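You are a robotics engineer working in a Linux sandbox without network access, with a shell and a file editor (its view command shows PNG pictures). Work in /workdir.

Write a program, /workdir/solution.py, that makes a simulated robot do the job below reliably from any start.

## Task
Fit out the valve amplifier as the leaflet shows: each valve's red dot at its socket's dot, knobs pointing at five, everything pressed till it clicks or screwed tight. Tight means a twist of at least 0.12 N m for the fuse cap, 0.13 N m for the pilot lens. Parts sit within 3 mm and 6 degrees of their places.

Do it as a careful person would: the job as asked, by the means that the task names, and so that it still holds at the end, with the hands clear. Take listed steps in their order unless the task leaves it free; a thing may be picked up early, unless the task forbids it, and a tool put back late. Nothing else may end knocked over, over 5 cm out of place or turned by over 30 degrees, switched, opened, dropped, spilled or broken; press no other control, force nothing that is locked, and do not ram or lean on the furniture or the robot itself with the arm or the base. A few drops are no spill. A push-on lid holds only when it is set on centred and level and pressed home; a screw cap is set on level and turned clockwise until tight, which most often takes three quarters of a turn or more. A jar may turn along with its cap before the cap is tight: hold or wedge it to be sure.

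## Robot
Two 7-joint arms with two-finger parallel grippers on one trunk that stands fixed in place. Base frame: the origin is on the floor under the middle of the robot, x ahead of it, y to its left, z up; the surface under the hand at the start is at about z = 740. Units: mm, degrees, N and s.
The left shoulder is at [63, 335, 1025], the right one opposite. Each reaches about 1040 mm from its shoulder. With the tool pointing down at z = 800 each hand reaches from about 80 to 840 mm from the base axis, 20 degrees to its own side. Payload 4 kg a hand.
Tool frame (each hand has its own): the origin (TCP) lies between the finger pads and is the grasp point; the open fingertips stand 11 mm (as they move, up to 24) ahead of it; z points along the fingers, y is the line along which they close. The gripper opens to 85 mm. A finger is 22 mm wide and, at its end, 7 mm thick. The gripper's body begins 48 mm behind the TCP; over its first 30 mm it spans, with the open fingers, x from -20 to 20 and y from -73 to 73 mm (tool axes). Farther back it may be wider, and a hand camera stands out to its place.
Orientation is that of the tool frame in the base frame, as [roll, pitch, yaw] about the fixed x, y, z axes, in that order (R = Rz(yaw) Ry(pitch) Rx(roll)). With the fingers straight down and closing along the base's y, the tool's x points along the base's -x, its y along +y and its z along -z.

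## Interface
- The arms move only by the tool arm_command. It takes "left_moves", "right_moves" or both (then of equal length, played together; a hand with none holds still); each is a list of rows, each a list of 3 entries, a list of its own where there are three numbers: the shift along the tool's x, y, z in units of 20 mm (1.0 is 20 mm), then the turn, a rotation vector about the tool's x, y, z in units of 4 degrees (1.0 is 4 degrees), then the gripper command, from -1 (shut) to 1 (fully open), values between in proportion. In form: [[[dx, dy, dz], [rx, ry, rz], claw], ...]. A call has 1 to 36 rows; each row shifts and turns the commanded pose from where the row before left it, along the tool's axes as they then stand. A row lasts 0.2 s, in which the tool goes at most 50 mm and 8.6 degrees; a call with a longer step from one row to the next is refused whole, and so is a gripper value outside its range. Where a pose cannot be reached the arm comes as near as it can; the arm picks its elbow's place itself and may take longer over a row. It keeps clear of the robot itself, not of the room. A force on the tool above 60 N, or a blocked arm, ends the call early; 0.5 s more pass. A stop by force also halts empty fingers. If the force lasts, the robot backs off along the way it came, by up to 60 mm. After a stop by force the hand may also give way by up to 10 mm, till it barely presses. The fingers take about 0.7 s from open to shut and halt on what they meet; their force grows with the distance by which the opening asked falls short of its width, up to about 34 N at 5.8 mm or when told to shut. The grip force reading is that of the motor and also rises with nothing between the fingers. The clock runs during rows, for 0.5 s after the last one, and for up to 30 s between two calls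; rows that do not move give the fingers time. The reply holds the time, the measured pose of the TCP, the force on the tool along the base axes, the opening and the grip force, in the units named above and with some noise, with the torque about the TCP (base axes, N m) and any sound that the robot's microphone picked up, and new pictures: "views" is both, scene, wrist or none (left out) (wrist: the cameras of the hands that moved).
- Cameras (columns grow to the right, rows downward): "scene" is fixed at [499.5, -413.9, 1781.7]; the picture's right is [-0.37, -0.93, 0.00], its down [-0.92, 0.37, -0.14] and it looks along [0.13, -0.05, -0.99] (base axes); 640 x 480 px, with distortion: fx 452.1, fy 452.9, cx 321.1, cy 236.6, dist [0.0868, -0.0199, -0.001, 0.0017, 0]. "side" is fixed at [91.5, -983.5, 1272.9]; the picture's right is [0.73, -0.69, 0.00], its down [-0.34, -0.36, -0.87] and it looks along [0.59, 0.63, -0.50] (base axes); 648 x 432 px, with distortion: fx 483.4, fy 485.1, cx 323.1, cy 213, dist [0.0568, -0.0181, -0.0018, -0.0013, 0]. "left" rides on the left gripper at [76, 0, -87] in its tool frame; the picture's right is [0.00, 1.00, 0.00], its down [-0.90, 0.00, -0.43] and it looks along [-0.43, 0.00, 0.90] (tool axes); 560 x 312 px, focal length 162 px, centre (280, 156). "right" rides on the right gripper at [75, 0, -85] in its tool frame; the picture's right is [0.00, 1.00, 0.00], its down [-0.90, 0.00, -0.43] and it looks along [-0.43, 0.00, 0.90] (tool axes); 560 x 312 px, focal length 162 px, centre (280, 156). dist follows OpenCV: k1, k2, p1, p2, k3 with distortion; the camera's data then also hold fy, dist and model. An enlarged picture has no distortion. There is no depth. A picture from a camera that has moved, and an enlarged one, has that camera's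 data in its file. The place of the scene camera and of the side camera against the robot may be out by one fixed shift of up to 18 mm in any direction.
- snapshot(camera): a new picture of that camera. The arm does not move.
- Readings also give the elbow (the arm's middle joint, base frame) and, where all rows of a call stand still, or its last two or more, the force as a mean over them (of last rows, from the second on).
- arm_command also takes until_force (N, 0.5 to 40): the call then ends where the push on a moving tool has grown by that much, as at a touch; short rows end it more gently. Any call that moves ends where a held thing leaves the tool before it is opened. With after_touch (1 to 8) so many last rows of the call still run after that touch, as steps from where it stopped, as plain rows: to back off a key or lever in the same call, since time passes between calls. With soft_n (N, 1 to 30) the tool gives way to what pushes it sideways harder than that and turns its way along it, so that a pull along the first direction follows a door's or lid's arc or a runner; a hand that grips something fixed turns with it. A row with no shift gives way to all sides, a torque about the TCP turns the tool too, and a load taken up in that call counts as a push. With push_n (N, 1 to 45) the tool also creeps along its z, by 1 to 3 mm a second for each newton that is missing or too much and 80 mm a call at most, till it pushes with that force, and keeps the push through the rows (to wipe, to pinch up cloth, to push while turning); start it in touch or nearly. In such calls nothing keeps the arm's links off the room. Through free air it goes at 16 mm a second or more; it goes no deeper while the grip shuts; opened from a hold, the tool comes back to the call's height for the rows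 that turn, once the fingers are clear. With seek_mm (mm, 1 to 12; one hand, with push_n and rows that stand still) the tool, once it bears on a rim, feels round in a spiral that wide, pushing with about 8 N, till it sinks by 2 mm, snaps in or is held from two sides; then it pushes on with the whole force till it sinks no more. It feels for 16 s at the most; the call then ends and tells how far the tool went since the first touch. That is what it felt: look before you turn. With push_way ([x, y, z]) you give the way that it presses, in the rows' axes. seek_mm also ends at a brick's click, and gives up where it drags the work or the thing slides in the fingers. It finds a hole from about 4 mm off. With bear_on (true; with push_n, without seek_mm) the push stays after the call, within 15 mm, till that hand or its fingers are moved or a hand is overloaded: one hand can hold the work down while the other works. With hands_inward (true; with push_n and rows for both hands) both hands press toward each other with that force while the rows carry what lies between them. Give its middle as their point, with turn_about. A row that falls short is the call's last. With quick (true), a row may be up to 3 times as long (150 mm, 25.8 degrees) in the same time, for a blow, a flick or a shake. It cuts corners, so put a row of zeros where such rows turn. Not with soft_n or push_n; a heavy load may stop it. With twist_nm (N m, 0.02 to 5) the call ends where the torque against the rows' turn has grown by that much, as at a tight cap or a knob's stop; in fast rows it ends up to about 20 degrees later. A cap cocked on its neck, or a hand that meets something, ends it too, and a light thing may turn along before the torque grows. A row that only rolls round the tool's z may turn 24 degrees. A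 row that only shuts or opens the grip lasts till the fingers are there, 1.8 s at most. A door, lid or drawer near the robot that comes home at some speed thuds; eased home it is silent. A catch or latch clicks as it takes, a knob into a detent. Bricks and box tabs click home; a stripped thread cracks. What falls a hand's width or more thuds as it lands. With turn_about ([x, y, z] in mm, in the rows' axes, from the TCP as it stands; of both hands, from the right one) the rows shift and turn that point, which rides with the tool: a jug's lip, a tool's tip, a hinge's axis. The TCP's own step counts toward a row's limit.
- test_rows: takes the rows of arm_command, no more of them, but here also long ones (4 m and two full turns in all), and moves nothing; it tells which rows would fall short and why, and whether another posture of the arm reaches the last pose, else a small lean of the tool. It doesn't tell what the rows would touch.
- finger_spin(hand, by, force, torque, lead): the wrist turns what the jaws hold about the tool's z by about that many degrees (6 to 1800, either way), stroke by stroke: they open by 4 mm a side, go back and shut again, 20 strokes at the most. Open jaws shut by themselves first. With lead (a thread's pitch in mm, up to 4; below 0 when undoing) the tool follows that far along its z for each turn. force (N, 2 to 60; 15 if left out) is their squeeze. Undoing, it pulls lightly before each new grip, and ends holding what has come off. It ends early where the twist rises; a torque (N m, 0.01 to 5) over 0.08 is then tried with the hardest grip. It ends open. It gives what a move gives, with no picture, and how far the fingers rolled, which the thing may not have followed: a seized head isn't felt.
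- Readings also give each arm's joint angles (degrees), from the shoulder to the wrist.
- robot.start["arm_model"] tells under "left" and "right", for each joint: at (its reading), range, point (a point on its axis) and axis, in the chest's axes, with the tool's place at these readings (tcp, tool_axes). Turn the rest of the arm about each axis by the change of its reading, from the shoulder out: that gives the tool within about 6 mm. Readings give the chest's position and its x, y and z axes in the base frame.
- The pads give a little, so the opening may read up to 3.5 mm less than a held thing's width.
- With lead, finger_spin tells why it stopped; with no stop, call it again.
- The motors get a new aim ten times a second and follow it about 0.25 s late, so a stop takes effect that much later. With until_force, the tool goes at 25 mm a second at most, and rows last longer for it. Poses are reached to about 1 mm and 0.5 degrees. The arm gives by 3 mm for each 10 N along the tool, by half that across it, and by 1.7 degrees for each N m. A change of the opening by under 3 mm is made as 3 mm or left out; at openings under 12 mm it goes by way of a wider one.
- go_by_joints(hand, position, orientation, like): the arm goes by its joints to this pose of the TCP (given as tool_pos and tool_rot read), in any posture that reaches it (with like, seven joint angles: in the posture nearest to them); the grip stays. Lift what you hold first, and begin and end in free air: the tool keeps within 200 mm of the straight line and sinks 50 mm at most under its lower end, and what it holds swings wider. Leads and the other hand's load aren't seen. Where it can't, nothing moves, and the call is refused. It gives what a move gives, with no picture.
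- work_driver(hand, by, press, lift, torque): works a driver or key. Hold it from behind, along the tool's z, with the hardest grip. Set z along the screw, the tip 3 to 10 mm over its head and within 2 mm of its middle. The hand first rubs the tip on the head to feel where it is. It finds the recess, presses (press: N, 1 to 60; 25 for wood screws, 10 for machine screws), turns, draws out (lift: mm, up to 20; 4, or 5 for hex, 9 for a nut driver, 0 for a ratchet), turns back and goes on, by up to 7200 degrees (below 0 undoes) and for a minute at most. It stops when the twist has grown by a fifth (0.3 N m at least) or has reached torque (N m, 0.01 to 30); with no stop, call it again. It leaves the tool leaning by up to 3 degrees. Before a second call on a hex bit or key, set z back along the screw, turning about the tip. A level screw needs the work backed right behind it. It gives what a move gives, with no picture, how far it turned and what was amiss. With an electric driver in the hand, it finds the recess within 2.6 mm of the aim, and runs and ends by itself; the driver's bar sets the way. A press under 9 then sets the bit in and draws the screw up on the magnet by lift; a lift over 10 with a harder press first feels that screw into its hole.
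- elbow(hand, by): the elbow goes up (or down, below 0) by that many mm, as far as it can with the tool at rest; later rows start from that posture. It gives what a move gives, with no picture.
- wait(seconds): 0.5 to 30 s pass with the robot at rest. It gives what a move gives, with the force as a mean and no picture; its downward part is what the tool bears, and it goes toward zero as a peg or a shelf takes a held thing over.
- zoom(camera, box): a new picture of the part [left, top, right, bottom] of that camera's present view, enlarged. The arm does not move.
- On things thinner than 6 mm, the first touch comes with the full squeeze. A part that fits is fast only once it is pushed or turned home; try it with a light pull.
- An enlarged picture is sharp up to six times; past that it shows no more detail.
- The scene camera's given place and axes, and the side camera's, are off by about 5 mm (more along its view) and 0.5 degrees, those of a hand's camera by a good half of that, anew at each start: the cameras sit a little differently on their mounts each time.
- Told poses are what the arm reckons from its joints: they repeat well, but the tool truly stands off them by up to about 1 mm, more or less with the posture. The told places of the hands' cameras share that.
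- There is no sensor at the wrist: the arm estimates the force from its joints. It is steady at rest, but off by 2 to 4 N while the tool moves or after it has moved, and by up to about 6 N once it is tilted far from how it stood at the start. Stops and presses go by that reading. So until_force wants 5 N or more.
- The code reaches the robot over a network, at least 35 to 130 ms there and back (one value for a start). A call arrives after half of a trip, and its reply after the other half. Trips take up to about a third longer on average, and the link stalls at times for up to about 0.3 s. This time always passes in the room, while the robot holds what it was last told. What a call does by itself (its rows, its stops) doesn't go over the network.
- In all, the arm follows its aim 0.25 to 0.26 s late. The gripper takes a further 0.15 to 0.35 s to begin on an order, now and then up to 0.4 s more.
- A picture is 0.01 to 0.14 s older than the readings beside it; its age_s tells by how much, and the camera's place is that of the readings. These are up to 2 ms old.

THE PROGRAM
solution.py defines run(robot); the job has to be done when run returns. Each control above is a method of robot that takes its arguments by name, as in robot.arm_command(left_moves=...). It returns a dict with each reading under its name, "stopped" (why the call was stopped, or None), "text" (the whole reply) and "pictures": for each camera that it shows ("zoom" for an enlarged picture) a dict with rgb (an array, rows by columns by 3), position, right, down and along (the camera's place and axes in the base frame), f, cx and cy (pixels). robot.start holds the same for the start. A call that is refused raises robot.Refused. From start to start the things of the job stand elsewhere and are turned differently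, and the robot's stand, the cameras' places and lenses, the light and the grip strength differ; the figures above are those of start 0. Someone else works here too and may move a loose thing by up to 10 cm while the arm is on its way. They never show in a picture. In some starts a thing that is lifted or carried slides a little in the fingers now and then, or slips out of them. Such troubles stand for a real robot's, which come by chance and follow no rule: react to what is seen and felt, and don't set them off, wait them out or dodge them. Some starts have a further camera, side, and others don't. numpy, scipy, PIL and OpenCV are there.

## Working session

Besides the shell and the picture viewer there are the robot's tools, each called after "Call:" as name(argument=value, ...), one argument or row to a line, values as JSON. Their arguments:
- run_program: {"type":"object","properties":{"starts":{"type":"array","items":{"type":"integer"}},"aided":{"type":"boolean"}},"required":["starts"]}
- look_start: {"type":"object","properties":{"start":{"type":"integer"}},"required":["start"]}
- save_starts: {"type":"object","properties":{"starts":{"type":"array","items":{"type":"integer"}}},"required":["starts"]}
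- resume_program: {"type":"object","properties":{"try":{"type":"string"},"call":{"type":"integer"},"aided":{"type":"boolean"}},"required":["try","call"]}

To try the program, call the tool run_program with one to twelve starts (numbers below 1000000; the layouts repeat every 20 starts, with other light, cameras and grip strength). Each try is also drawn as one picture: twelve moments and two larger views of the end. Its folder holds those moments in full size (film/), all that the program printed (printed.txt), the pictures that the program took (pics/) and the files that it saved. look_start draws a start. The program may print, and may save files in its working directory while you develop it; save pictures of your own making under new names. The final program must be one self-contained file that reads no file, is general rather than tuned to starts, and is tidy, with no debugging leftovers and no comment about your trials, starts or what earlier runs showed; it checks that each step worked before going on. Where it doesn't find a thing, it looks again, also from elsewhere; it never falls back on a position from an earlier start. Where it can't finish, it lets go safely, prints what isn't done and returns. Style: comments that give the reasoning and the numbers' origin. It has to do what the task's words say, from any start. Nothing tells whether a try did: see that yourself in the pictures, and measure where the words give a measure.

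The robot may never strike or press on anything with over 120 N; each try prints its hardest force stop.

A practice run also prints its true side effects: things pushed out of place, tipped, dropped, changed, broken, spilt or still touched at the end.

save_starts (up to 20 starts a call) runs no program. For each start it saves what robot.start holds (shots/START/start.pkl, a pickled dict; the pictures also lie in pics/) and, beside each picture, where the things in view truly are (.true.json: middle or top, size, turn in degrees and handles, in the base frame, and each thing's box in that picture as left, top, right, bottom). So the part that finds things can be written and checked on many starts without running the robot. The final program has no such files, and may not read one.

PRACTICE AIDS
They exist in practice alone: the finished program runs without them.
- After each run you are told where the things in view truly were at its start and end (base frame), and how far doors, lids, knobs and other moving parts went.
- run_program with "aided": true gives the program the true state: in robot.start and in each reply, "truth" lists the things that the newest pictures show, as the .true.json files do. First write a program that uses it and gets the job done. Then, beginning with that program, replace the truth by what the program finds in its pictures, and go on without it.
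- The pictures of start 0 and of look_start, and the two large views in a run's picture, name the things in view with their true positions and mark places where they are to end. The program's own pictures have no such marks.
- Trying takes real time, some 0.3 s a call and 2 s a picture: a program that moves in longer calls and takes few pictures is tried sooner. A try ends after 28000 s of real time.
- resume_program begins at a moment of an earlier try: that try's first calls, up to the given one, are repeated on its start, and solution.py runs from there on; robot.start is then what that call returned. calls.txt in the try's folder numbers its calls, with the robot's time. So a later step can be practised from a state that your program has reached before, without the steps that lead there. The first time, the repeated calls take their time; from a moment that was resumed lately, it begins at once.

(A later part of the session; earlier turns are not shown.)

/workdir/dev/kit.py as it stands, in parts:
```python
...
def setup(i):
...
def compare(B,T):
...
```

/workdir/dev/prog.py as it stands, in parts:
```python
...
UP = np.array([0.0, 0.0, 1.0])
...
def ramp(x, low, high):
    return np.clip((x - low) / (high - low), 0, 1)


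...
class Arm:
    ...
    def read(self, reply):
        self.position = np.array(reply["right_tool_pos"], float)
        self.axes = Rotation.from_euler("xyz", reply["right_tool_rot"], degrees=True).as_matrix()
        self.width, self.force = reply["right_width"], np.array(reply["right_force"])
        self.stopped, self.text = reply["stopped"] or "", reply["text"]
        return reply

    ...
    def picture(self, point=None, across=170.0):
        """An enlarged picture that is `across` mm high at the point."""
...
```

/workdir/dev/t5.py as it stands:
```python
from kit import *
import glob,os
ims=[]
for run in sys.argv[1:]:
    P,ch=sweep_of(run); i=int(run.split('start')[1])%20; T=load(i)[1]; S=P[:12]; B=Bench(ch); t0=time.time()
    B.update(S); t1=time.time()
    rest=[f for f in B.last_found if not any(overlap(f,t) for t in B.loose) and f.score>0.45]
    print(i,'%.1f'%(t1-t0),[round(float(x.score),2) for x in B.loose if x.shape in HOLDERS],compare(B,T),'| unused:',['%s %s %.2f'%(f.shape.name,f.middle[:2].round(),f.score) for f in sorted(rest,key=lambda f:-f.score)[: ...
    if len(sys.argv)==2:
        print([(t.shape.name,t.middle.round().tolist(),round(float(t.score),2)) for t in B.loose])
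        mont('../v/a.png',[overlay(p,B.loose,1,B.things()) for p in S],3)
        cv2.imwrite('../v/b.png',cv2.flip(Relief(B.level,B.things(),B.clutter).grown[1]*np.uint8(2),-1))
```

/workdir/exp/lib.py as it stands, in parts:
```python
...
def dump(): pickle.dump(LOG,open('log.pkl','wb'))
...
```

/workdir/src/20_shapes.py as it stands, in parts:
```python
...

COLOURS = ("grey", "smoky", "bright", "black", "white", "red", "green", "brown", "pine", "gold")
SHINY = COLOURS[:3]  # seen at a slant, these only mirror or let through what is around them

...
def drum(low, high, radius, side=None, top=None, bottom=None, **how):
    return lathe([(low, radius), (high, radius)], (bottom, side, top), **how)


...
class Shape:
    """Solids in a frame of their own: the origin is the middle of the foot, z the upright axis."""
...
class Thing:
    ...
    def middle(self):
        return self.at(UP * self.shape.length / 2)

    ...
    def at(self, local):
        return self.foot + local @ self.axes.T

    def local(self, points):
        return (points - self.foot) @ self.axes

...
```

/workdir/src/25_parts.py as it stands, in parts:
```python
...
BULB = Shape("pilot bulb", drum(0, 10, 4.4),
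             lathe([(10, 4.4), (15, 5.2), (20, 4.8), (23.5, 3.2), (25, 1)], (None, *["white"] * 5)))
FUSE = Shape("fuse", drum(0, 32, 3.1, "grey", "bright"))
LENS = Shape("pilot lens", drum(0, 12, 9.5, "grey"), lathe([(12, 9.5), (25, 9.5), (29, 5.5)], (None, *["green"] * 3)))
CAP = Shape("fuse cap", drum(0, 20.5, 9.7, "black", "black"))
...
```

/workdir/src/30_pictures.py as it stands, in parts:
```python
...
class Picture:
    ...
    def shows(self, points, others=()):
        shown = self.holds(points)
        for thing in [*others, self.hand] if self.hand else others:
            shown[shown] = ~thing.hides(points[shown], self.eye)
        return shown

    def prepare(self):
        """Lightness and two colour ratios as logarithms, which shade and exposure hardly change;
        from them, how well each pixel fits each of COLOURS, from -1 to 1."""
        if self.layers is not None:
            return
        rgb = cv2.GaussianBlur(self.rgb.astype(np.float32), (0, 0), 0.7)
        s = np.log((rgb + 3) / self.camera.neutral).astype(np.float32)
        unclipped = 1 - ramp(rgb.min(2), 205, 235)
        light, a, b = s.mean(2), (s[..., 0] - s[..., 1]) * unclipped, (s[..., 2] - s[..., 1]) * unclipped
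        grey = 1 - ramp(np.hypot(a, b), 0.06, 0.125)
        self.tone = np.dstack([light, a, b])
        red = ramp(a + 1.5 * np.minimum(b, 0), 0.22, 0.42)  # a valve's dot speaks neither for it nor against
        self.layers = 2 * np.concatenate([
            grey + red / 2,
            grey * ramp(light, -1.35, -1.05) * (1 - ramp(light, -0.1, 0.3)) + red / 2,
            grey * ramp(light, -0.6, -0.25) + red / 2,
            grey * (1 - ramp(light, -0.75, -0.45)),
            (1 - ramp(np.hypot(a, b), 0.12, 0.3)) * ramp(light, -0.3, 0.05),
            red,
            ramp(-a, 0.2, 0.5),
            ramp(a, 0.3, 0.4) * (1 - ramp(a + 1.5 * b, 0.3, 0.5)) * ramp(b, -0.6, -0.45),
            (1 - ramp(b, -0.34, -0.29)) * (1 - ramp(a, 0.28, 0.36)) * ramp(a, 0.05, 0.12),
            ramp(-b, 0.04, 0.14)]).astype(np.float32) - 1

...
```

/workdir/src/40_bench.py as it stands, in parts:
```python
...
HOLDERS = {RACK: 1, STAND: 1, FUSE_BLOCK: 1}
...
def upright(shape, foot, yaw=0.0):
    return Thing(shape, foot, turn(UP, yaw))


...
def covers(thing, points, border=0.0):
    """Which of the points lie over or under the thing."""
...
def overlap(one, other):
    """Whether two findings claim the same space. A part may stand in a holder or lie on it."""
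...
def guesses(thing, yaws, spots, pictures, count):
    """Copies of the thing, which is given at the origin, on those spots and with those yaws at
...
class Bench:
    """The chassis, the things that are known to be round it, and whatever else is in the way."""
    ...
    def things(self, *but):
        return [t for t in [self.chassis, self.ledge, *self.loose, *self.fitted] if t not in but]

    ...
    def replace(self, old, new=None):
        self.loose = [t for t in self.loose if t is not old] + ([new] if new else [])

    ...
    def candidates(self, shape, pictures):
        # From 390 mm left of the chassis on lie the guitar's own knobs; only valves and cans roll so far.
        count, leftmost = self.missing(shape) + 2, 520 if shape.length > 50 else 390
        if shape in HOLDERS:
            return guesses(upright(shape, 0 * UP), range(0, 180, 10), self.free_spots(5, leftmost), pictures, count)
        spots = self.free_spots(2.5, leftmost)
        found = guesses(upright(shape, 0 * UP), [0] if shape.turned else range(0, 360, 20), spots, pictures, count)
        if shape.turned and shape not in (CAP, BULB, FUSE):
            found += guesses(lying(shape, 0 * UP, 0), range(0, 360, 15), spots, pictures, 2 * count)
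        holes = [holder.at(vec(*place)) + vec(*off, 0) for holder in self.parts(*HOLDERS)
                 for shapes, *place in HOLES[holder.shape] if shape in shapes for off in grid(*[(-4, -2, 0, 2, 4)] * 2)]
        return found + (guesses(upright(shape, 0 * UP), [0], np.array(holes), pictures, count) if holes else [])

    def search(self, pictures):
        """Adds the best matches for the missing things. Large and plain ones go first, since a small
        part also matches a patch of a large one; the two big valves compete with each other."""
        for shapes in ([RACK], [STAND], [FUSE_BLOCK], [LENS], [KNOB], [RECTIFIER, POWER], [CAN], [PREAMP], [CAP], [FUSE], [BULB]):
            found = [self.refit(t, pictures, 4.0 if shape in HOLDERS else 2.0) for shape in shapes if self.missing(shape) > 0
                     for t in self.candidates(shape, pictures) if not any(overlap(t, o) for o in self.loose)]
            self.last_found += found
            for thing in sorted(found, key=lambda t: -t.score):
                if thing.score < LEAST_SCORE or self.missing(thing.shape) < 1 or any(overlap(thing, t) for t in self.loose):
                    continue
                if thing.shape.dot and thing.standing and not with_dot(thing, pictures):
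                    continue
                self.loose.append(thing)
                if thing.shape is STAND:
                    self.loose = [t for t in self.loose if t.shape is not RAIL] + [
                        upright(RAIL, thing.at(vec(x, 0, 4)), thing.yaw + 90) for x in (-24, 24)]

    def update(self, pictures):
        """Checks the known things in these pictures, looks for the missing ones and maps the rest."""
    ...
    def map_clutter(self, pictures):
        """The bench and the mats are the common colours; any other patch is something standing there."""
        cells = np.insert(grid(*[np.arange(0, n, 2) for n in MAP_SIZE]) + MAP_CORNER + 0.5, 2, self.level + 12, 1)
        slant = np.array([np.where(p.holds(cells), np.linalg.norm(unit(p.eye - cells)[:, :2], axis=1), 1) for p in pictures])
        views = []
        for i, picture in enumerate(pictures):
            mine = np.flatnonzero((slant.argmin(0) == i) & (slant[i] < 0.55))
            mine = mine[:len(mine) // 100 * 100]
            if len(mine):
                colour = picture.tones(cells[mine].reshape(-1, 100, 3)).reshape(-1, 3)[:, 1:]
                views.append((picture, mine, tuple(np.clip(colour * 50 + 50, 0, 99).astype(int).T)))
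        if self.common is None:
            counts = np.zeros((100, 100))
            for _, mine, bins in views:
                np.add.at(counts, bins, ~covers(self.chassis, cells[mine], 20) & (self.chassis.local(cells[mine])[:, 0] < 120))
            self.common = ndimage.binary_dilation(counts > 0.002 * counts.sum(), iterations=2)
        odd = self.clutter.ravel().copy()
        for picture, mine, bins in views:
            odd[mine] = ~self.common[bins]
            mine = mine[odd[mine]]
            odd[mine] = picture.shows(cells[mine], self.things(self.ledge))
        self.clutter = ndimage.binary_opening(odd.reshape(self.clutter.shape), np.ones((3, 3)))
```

View /workdir/v/a.png

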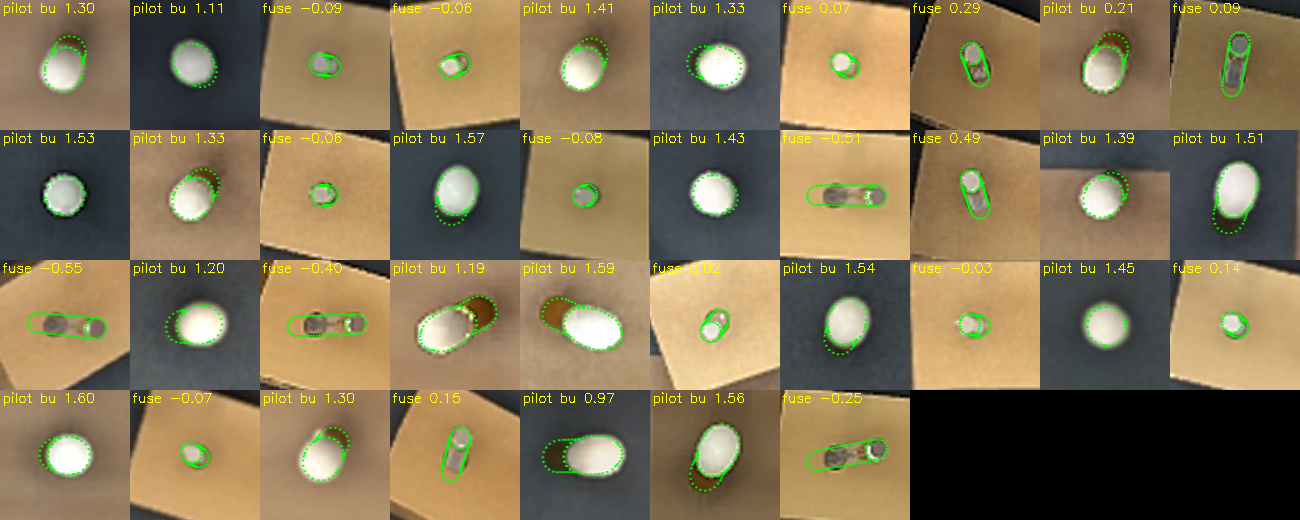

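```bash
cd /workdir; python3 - <<'EOF'
s=open('src/20_shapes.py').read()
s=s.replace('COLOURS = ("grey", "smoky", "bright", "black", "white", "red", "green", "brown", "pine", "gold")\nSHINY = COLOURS[:3]','COLOURS = ("grey", "smoky", "bright", "pale", "black", "white", "red", "green", "brown", "pine", "gold")\nSHINY = COLOURS[:4]')
open('src/20_shapes.py','w').write(s)
s=open('src/25_parts.py').read()
s=s.replace('FUSE = Shape("fuse", drum(0, 32, 3.1, "grey", "bright"))','FUSE = Shape("fuse", drum(0, 6, 3.1, "pale"), drum(6, 26, 3, clear=True), drum(26, 32, 3.1, "pale", "pale"))')
open('src/25_parts.py','w').write(s)
s=open('src/30_pictures.py').read()
s=s.replace("""            grey * (1 - ramp(light, -0.75, -0.45)),
            (1 - ramp(np.hypot(a, b), 0.12, 0.3)) * ramp(light, -0.3, 0.05),
""","""            pale * ramp(light, -0.8, -0.5),
            grey * (1 - ramp(light, -0.75, -0.45)),
            pale * ramp(light, -0.35, -0.05),
""")
s=s.replace("grey = 1 - ramp(np.hypot(a, b), 0.06, 0.125)","grey, pale = 1 - ramp(np.hypot(a, b), 0.06, 0.125), 1 - ramp(np.hypot(a, b), 0.16, 0.32)")
open('src/30_pictures.py','w').write(s)
s=open('src/40_bench.py').read()
s=s.replace("""        found = guesses(upright(shape, 0 * UP), [0] if shape.turned else range(0, 360, 20), spots, pictures, count)
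        if shape.turned and shape not in (CAP, BULB, FUSE):
""","""        found = [] if shape is FUSE else guesses(upright(shape, 0 * UP), [0] if shape.turned else range(0, 360, 20), spots, pictures, count)
        if shape.turned and shape not in (CAP, BULB, FUSE):
""")
s=s.replace("[CAP], [FUSE], [BULB]):","[CAP], [BULB], [FUSE]):")
s=s.replace("""            for _, mine, bins in views:
                np.add.at(counts, bins, ~covers(self.chassis, cells[mine], 20) & (self.chassis.local(cells[mine])[:, 0] < 120))
            self.common = ndimage.binary_dilation(counts > 0.002 * counts.sum(), iterations=2)
""","""            for picture, mine, (a, b) in views:
                np.add.at(counts, (a[::7], b[::7]), picture.shows(cells[mine[::7]], self.things()))
            self.common = ndimage.binary_dilation(counts > 0.002 * counts.sum(), iterations=2)
""")
s=s.replace("odd[mine] = picture.shows(cells[mine], self.things(self.ledge))","odd[mine] = picture.shows(cells[mine], self.things())")
open('src/40_bench.py','w').write(s)
EOF
./mk.sh e14
cat > dev/t4.py <<'EOF'
from kit import *
for i in map(int,sys.argv[1:]):
    P,T,ch=setup(i); S=P[:12]; B=Bench(ch); t0=time.time()
    B.update(S); t1=time.time()
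    rest=[f for f in B.last_found if not any(overlap(f,t) for t in B.loose) and f.score>0.45]
    print(i,'%.1f'%(t1-t0),[round(float(x.score),2) for x in B.loose if x.shape in HOLDERS],[o for o in compare(B,T) if 'lens' not in o[:16]],'| unused:',['%s %s %.2f'%(f.shape.name,f.middle[:2].round(),f.score) for f in sorted(rest,key=lambda f:-f.score)[:3]],flush=True)
    pickle.dump(([(x.shape.name,x.foot,x.axes,x.score) for x in B.loose],B.clutter,ch.foot,ch.yaw),open(f'/tmp/loose{i}.pkl','wb'))
EOF
cd dev; export OMP_NUM_THREADS=1 OPENBLAS_NUM_THREADS=1; python3 t5.py 020_start141 | cut -c1-400; (python3 t4.py 0 1 2 3 4 5 6 7 8 9 > /tmp/o1 & python3 t4.py 10 11 12 13 14 15 16 17 18 19 > /tmp/o2; wait); cat /tmp/o1 /tmp/o2
```

```text
1 13.1 [1.25, 0.66, 1.48] ['low power valve 0.74', 'MISS pilot lens [np.float64(807.5242104582919), np.float64(-781.7590875387847), np.float64(752.0)] t90', 'EXTRA pilot lens [ 796. -780.  750.] False 1.57'] | unused: ['preamp valve [553.  15.] 0.58', 'preamp valve [624. -55.] 0.53']
[('valve rack', [610.0, -205.0, 752.0], 1.25), ('rail stand', [797.0, -181.0, 751.0], 0.66), ('guard rail', [820.0, -188.0, 815.0], 0.0), ('guard rail', [774.0, -175.0, 815.0], 0.0), ('fuse block', [600.0, -733.0, 749.0], 1.48), ('pilot lens', [796.0, -780.0, 750.0], 1.57), ('knob', [600.0, -547.0, 751.0], 1.51), ('knob', [569.0, -486.0, 751.0], 1.51), ('knob', [514.0, -532.0, 751.0], 1.06), ('rec
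0 11.9 [0.61, 1.34] ['MISS rectifier valve [717.0, -192.0, 791.0] t0', 'MISS power valve [657.0, -192.0, 798.0] t0', 'MISS preamp valve [716.0, -248.0, 782.0] t0', 'MISS preamp valve [656.0, -248.0, 782.0] t0', 'MISS fuse [659.0, -757.0, 760.0] t0', 'EXTRA power valve [ 658. -191.  790.] True 0.59', 'EXTRA preamp valve [ 657. -244.  768.] True 0.65', 'none:fuse block', 'none:rectifier valve', 'none:preamp valve', 'none:fuse'] | unused: ['preamp valve [624.   2.] 1.37', 'preamp valve [441.   9.] 1.16', 'preamp valve [625. -56.] 0.61']
1 10.1 [1.66] ['MISS rectifier valve [638.0, -114.0, 756.0] t92', 'MISS power valve [610.0, -180.0, 798.0] t0', 'MISS preamp valve [709.0, -248.0, 750.0] t91', 'MISS preamp valve [608.0, -236.0, 782.0] t0', 'MISS preamp valve [495.0, -206.0, 750.0] t91', 'EXTRA power valve [ 611. -179.  790.] True 0.84', 'EXTRA preamp valve [443.  25. 751.] False 1.15', 'EXTRA preamp valve [ 711. -256.  751.] False 1.11', 'EXTRA preamp valve [ 635. -105.  751.] False 0.91', 'none:valve rack', 'none:rail stand', 'none:rectifier valve'] | unused: ['preamp valve [626.   3.] 1.36', 'preamp valve [626. -56.] 0.61']
2 10.5 [0.71, 1.64] ['low power valve 0.75', 'low power valve 0.72', 'MISS preamp valve [484.0, -283.0, 750.0] t91', 'EXTRA preamp valve [ 497. -291.  748.] False 0.92', 'none:rail stand'] | unused: ['preamp valve [625.   3.] 1.38', 'preamp valve [447.   7.] 1.17', 'shield can [424.  32.] 1.00']
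3 10.5 [0.68, 1.65] ['MISS rectifier valve [661.0, -129.0, 756.0] t92', 'low power valve 0.72', 'low power valve 0.59', 'MISS preamp valve [647.0, -249.0, 782.0] t0', 'MISS fuse cap [474.0, -553.0, 750.0] t0', 'EXTRA preamp valve [423.  24. 750.] False 1.08', 'none:rail stand', 'none:rectifier valve', 'none:fuse cap'] | unused: ['preamp valve [624.   4.] 1.36', 'preamp valve [445.  -1.] 1.18', 'preamp valve [ 647. -248.] 1.06']
4 10.7 [0.76, 0.8] ['MISS fuse [700.0, -715.0, 760.0] t0', 'MISS pilot bulb [425.0, -678.0, 752.0] t0', 'MISS rectifier valve [657.0, -124.0, 756.0] t94', 'MISS power valve [645.0, -189.0, 798.0] t0', 'MISS power valve [383.0, -274.0, 756.0] t92', 'MISS preamp valve [746.0, -220.0, 750.0] t91', 'MISS power valve [697.0, -175.0, 776.0] t92', 'EXTRA power valve [ 644. -184.  790.] True 0.59', 'EXTRA preamp valve [ 743. -230.  751.] False 1.19', 'none:fuse block', 'none:rectifier valve', 'none:power valve', 'none:pilot bulb', 'none:fuse'] | unused: ['preamp valve [623.   3.] 1.41', 'preamp valve [438.   5.] 1.19', 'shield can [745.  -2.] 0.90']
5 10.6 [0.7, 1.59] ['MISS rectifier valve [674.0, -107.0, 756.0] t94', 'low power valve 0.63', 'none:rail stand', 'none:rectifier valve'] | unused: ['preamp valve [625.   4.] 1.39', 'preamp valve [626. -55.] 0.63', 'power valve [436.  -3.] 0.47']
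6 11.5 [1.62] ['MISS power valve [642.0, -128.0, 756.0] t92', 'MISS preamp valve [721.0, -260.0, 782.0] t0', 'MISS preamp valve [661.0, -258.0, 782.0] t0', 'MISS pointer knob [442.0, -546.0, 750.0] t0', 'low fuse cap 0.75', 'EXTRA preamp valve [ 608. -127.  751.] False 0.89', 'none:valve rack', 'none:rail stand', 'none:power valve', 'none:preamp valve', 'none:knob'] | unused: ['preamp valve [625.   4.] 1.39', 'preamp valve [437.   9.] 1.19', 'preamp valve [625. -56.] 0.65']
7 11.0 [0.62, 1.64] ['low rectifier valve 0.59', 'MISS power valve [659.0, -125.0, 756.0] t92', 'MISS shield can [376.0, -248.0, 754.0] t90', 'MISS preamp valve [593.0, -321.0, 750.0] t91', 'EXTRA shield can [424.  31. 754.] False 1.09', 'EXTRA preamp valve [ 638. -141.  751.] False 1.00', 'none:rail stand', 'none:power valve'] | unused: ['preamp valve [624.   2.] 1.37', 'preamp valve [678. -57.] 0.72', 'preamp valve [625. -56.] 0.63']
8 9.6 [1.52] ['MISS rectifier valve [671.0, -72.0, 756.0] t93', 'MISS power valve [668.0, -127.0, 756.0] t92', 'low power valve 0.63', 'MISS preamp valve [705.0, -245.0, 782.0] t0', 'MISS shield can [429.0, -299.0, 754.0] t90', 'low fuse cap 0.74', 'EXTRA shield can [745.   1. 767.] True 1.08', 'EXTRA preamp valve [647. -72. 750.] False 1.09', 'none:valve rack', 'none:rail stand', 'none:rectifier valve', 'none:power valve'] | unused: ['preamp valve [623.   4.] 1.36', 'pilot bulb [ 424. -317.] 1.20', 'preamp valve [ 441. -281.] 1.01']
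9 11.0 [0.56, 1.62] ['MISS rectifier valve [688.0, -115.0, 756.0] t94', 'MISS power valve [645.0, -189.0, 798.0] t0', 'MISS power valve [431.0, -230.0, 756.0] t92', 'MISS preamp valve [653.0, -291.0, 750.0] t91', 'EXTRA power valve [ 648. -182.  790.] True 0.78', 'EXTRA preamp valve [ 706. -123.  751.] False 1.06', 'none:valve rack', 'none:rectifier valve', 'none:power valve'] | unused: ['preamp valve [626.   4.] 1.39', 'preamp valve [438.   9.] 1.19', 'shield can [748.  -2.] 1.10']
10 12.7 [1.54] ['MISS rectifier valve [705.0, -189.0, 791.0] t0', 'MISS power valve [667.0, -113.0, 756.0] t92', 'MISS power valve [475.0, -199.0, 756.0] t92', 'MISS preamp valve [705.0, -245.0, 782.0] t0', 'MISS preamp valve [645.0, -245.0, 782.0] t0', 'MISS pointer knob [429.0, -541.0, 750.0] t0', 'low fuse cap 0.69', 'EXTRA preamp valve [ 705. -108.  749.] False 0.97', 'EXTRA preamp valve [ 490. -163.  749.] False 0.95', 'none:valve rack', 'none:rail stand', 'none:rectifier valve', 'none:power valve', 'none:knob'] | unused: ['preamp valve [679. -55.] 1.64', 'preamp valve [625.   4.] 1.36', 'shield can [748.  -1.] 1.01']
11 10.2 [] ['MISS fuse [675.0, -734.0, 760.0] t0', 'MISS rectifier valve [662.0, -169.0, 791.0] t0', 'MISS power valve [603.0, -158.0, 798.0] t0', 'MISS power valve [544.0, -146.0, 798.0] t0', 'MISS preamp valve [592.0, -213.0, 782.0] t0', 'MISS pointer knob [450.0, -482.0, 750.0] t0', 'EXTRA power valve [ 603. -157.  788.] True 0.78', 'EXTRA power valve [ 545. -144.  788.] True 0.63', 'EXTRA preamp valve [434.  12. 749.] False 1.12', 'none:valve rack', 'none:rail stand', 'none:fuse block', 'none:rectifier valve', 'none:knob', 'none:fuse'] | unused: ['preamp valve [626.   2.] 1.37', 'shield can [749.  -1.] 1.02', 'preamp valve [ 592. -212.] 0.79']
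12 9.9 [1.6] ['MISS power valve [590.0, -184.0, 798.0] t0', 'MISS power valve [533.0, -168.0, 798.0] t0', 'MISS preamp valve [679.0, -248.0, 750.0] t91', 'MISS preamp valve [575.0, -238.0, 782.0] t0', 'low pointer knob 0.75', 'EXTRA power valve [ 590. -184.  790.] True 0.81', 'EXTRA power valve [ 532. -167.  790.] True 0.69', 'EXTRA preamp valve [ 576. -236.  768.] True 0.70', 'none:valve rack', 'none:rail stand', 'none:preamp valve'] | unused: ['preamp valve [625.   4.] 1.39', 'preamp valve [444.  -2.] 1.19', 'shield can [748.  -1.] 0.90']
13 10.1 [1.23] ['MISS rectifier valve [688.0, -108.0, 756.0] t94', 'MISS power valve [657.0, -93.0, 756.0] t91', 'low power valve 0.65', 'MISS preamp valve [645.0, -245.0, 782.0] t0', 'EXTRA preamp valve [ 651. -116.  751.] False 0.70', 'none:valve rack', 'none:rail stand', 'none:rectifier valve', 'none:power valve'] | unused: ['preamp valve [624.   4.] 1.37', 'preamp valve [588. -30.] 1.37', 'shield can [746.  -0.] 1.04']
14 11.6 [0.57, 1.6] ['MISS rectifier valve [705.0, -189.0, 791.0] t0', 'MISS power valve [661.0, -116.0, 756.0] t91', 'low power valve 0.73', 'MISS preamp valve [705.0, -245.0, 782.0] t0', 'MISS preamp valve [645.0, -245.0, 782.0] t0', 'low fuse cap 0.63', 'EXTRA preamp valve [ 641. -145.  751.] False 0.79', 'none:valve rack', 'none:rectifier valve', 'none:power valve', 'none:preamp valve'] | unused: ['preamp valve [625.   3.] 1.38', 'preamp valve [442.   6.] 1.17', 'rectifier valve [ 710. -188.] 0.74']
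15 11.2 [0.79, 1.48] ['MISS rectifier valve [722.0, -147.0, 791.0] t0', 'MISS power valve [662.0, -145.0, 798.0] t0', 'MISS preamp valve [720.0, -203.0, 782.0] t0', 'MISS fuse [686.0, -771.0, 760.0] t0', 'EXTRA rectifier valve [ 723. -142.  783.] True 0.62', 'EXTRA preamp valve [ 416. -975.  750.] False 0.66', 'none:fuse block', 'none:power valve', 'none:fuse'] | unused: ['preamp valve [625.   3.] 1.36', 'preamp valve [625. -54.] 0.66']
16 12.1 [0.57, 1.58] ['MISS rectifier valve [705.0, -189.0, 791.0] t0', 'MISS power valve [656.0, -112.0, 756.0] t92', 'MISS shield can [410.0, -390.0, 754.0] t90', 'MISS preamp valve [645.0, -245.0, 782.0] t0', 'EXTRA shield can [747.   1. 769.] True 1.08', 'EXTRA preamp valve [ 633. -131.  752.] False 1.17', 'none:valve rack', 'none:rectifier valve', 'none:power valve'] | unused: ['preamp valve [625.   5.] 1.36', 'preamp valve [ 437. -394.] 1.23', 'preamp valve [449.   1.] 1.17']
17 10.7 [1.61] ['MISS power valve [646.0, -124.0, 756.0] t92', 'MISS power valve [422.0, -264.0, 756.0] t92', 'MISS preamp valve [712.0, -259.0, 782.0] t0', 'MISS preamp valve [652.0, -258.0, 782.0] t0', 'MISS preamp valve [592.0, -257.0, 782.0] t0', 'MISS pointer knob [462.0, -514.0, 750.0] t0', 'EXTRA preamp valve [ 427. -969.  750.] False 1.16', 'EXTRA preamp valve [ 648. -121.  750.] False 1.13', 'EXTRA preamp valve [ 420. -229.  750.] False 0.95', 'none:valve rack', 'none:rail stand', 'none:power valve', 'none:knob'] | unused: ['preamp valve [625.   4.] 1.36', 'shield can [747.  -1.] 1.02', 'fuse cap [ 618. -108.] 0.77']
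18 10.2 [1.51] ['low power valve 0.68', 'MISS preamp valve [705.0, -245.0, 782.0] t0', 'MISS preamp valve [645.0, -245.0, 782.0] t0', 'MISS preamp valve [497.0, -203.0, 750.0] t91', 'EXTRA preamp valve [413.  35. 751.] False 0.93', 'EXTRA preamp valve [ 709. -242.  768.] True 0.66', 'none:valve rack', 'none:rail stand', 'none:preamp valve', 'none:fuse cap'] | unused: ['preamp valve [679. -55.] 1.59', 'preamp valve [625.   4.] 1.38', 'shield can [747.  -1.] 1.08']
19 9.8 [1.14] ['MISS rectifier valve [709.0, -151.0, 791.0] t0', 'MISS power valve [649.0, -151.0, 798.0] t0', 'MISS preamp valve [710.0, -207.0, 782.0] t0', 'MISS preamp valve [650.0, -207.0, 782.0] t0', 'MISS pointer knob [433.0, -658.0, 750.0] t0', 'MISS fuse [645.0, -736.0, 760.0] t0', 'EXTRA power valve [ 421. -963.  758.] False 0.58', 'EXTRA preamp valve [ 712. -200.  769.] True 0.69', 'none:valve rack', 'none:fuse block', 'none:rectifier valve', 'none:preamp valve', 'none:knob', 'none:fuse'] | unused: ['preamp valve [625.   4.] 1.38', 'preamp valve [625. -55.] 0.62', 'preamp valve [ 720. -142.] 0.58']
```

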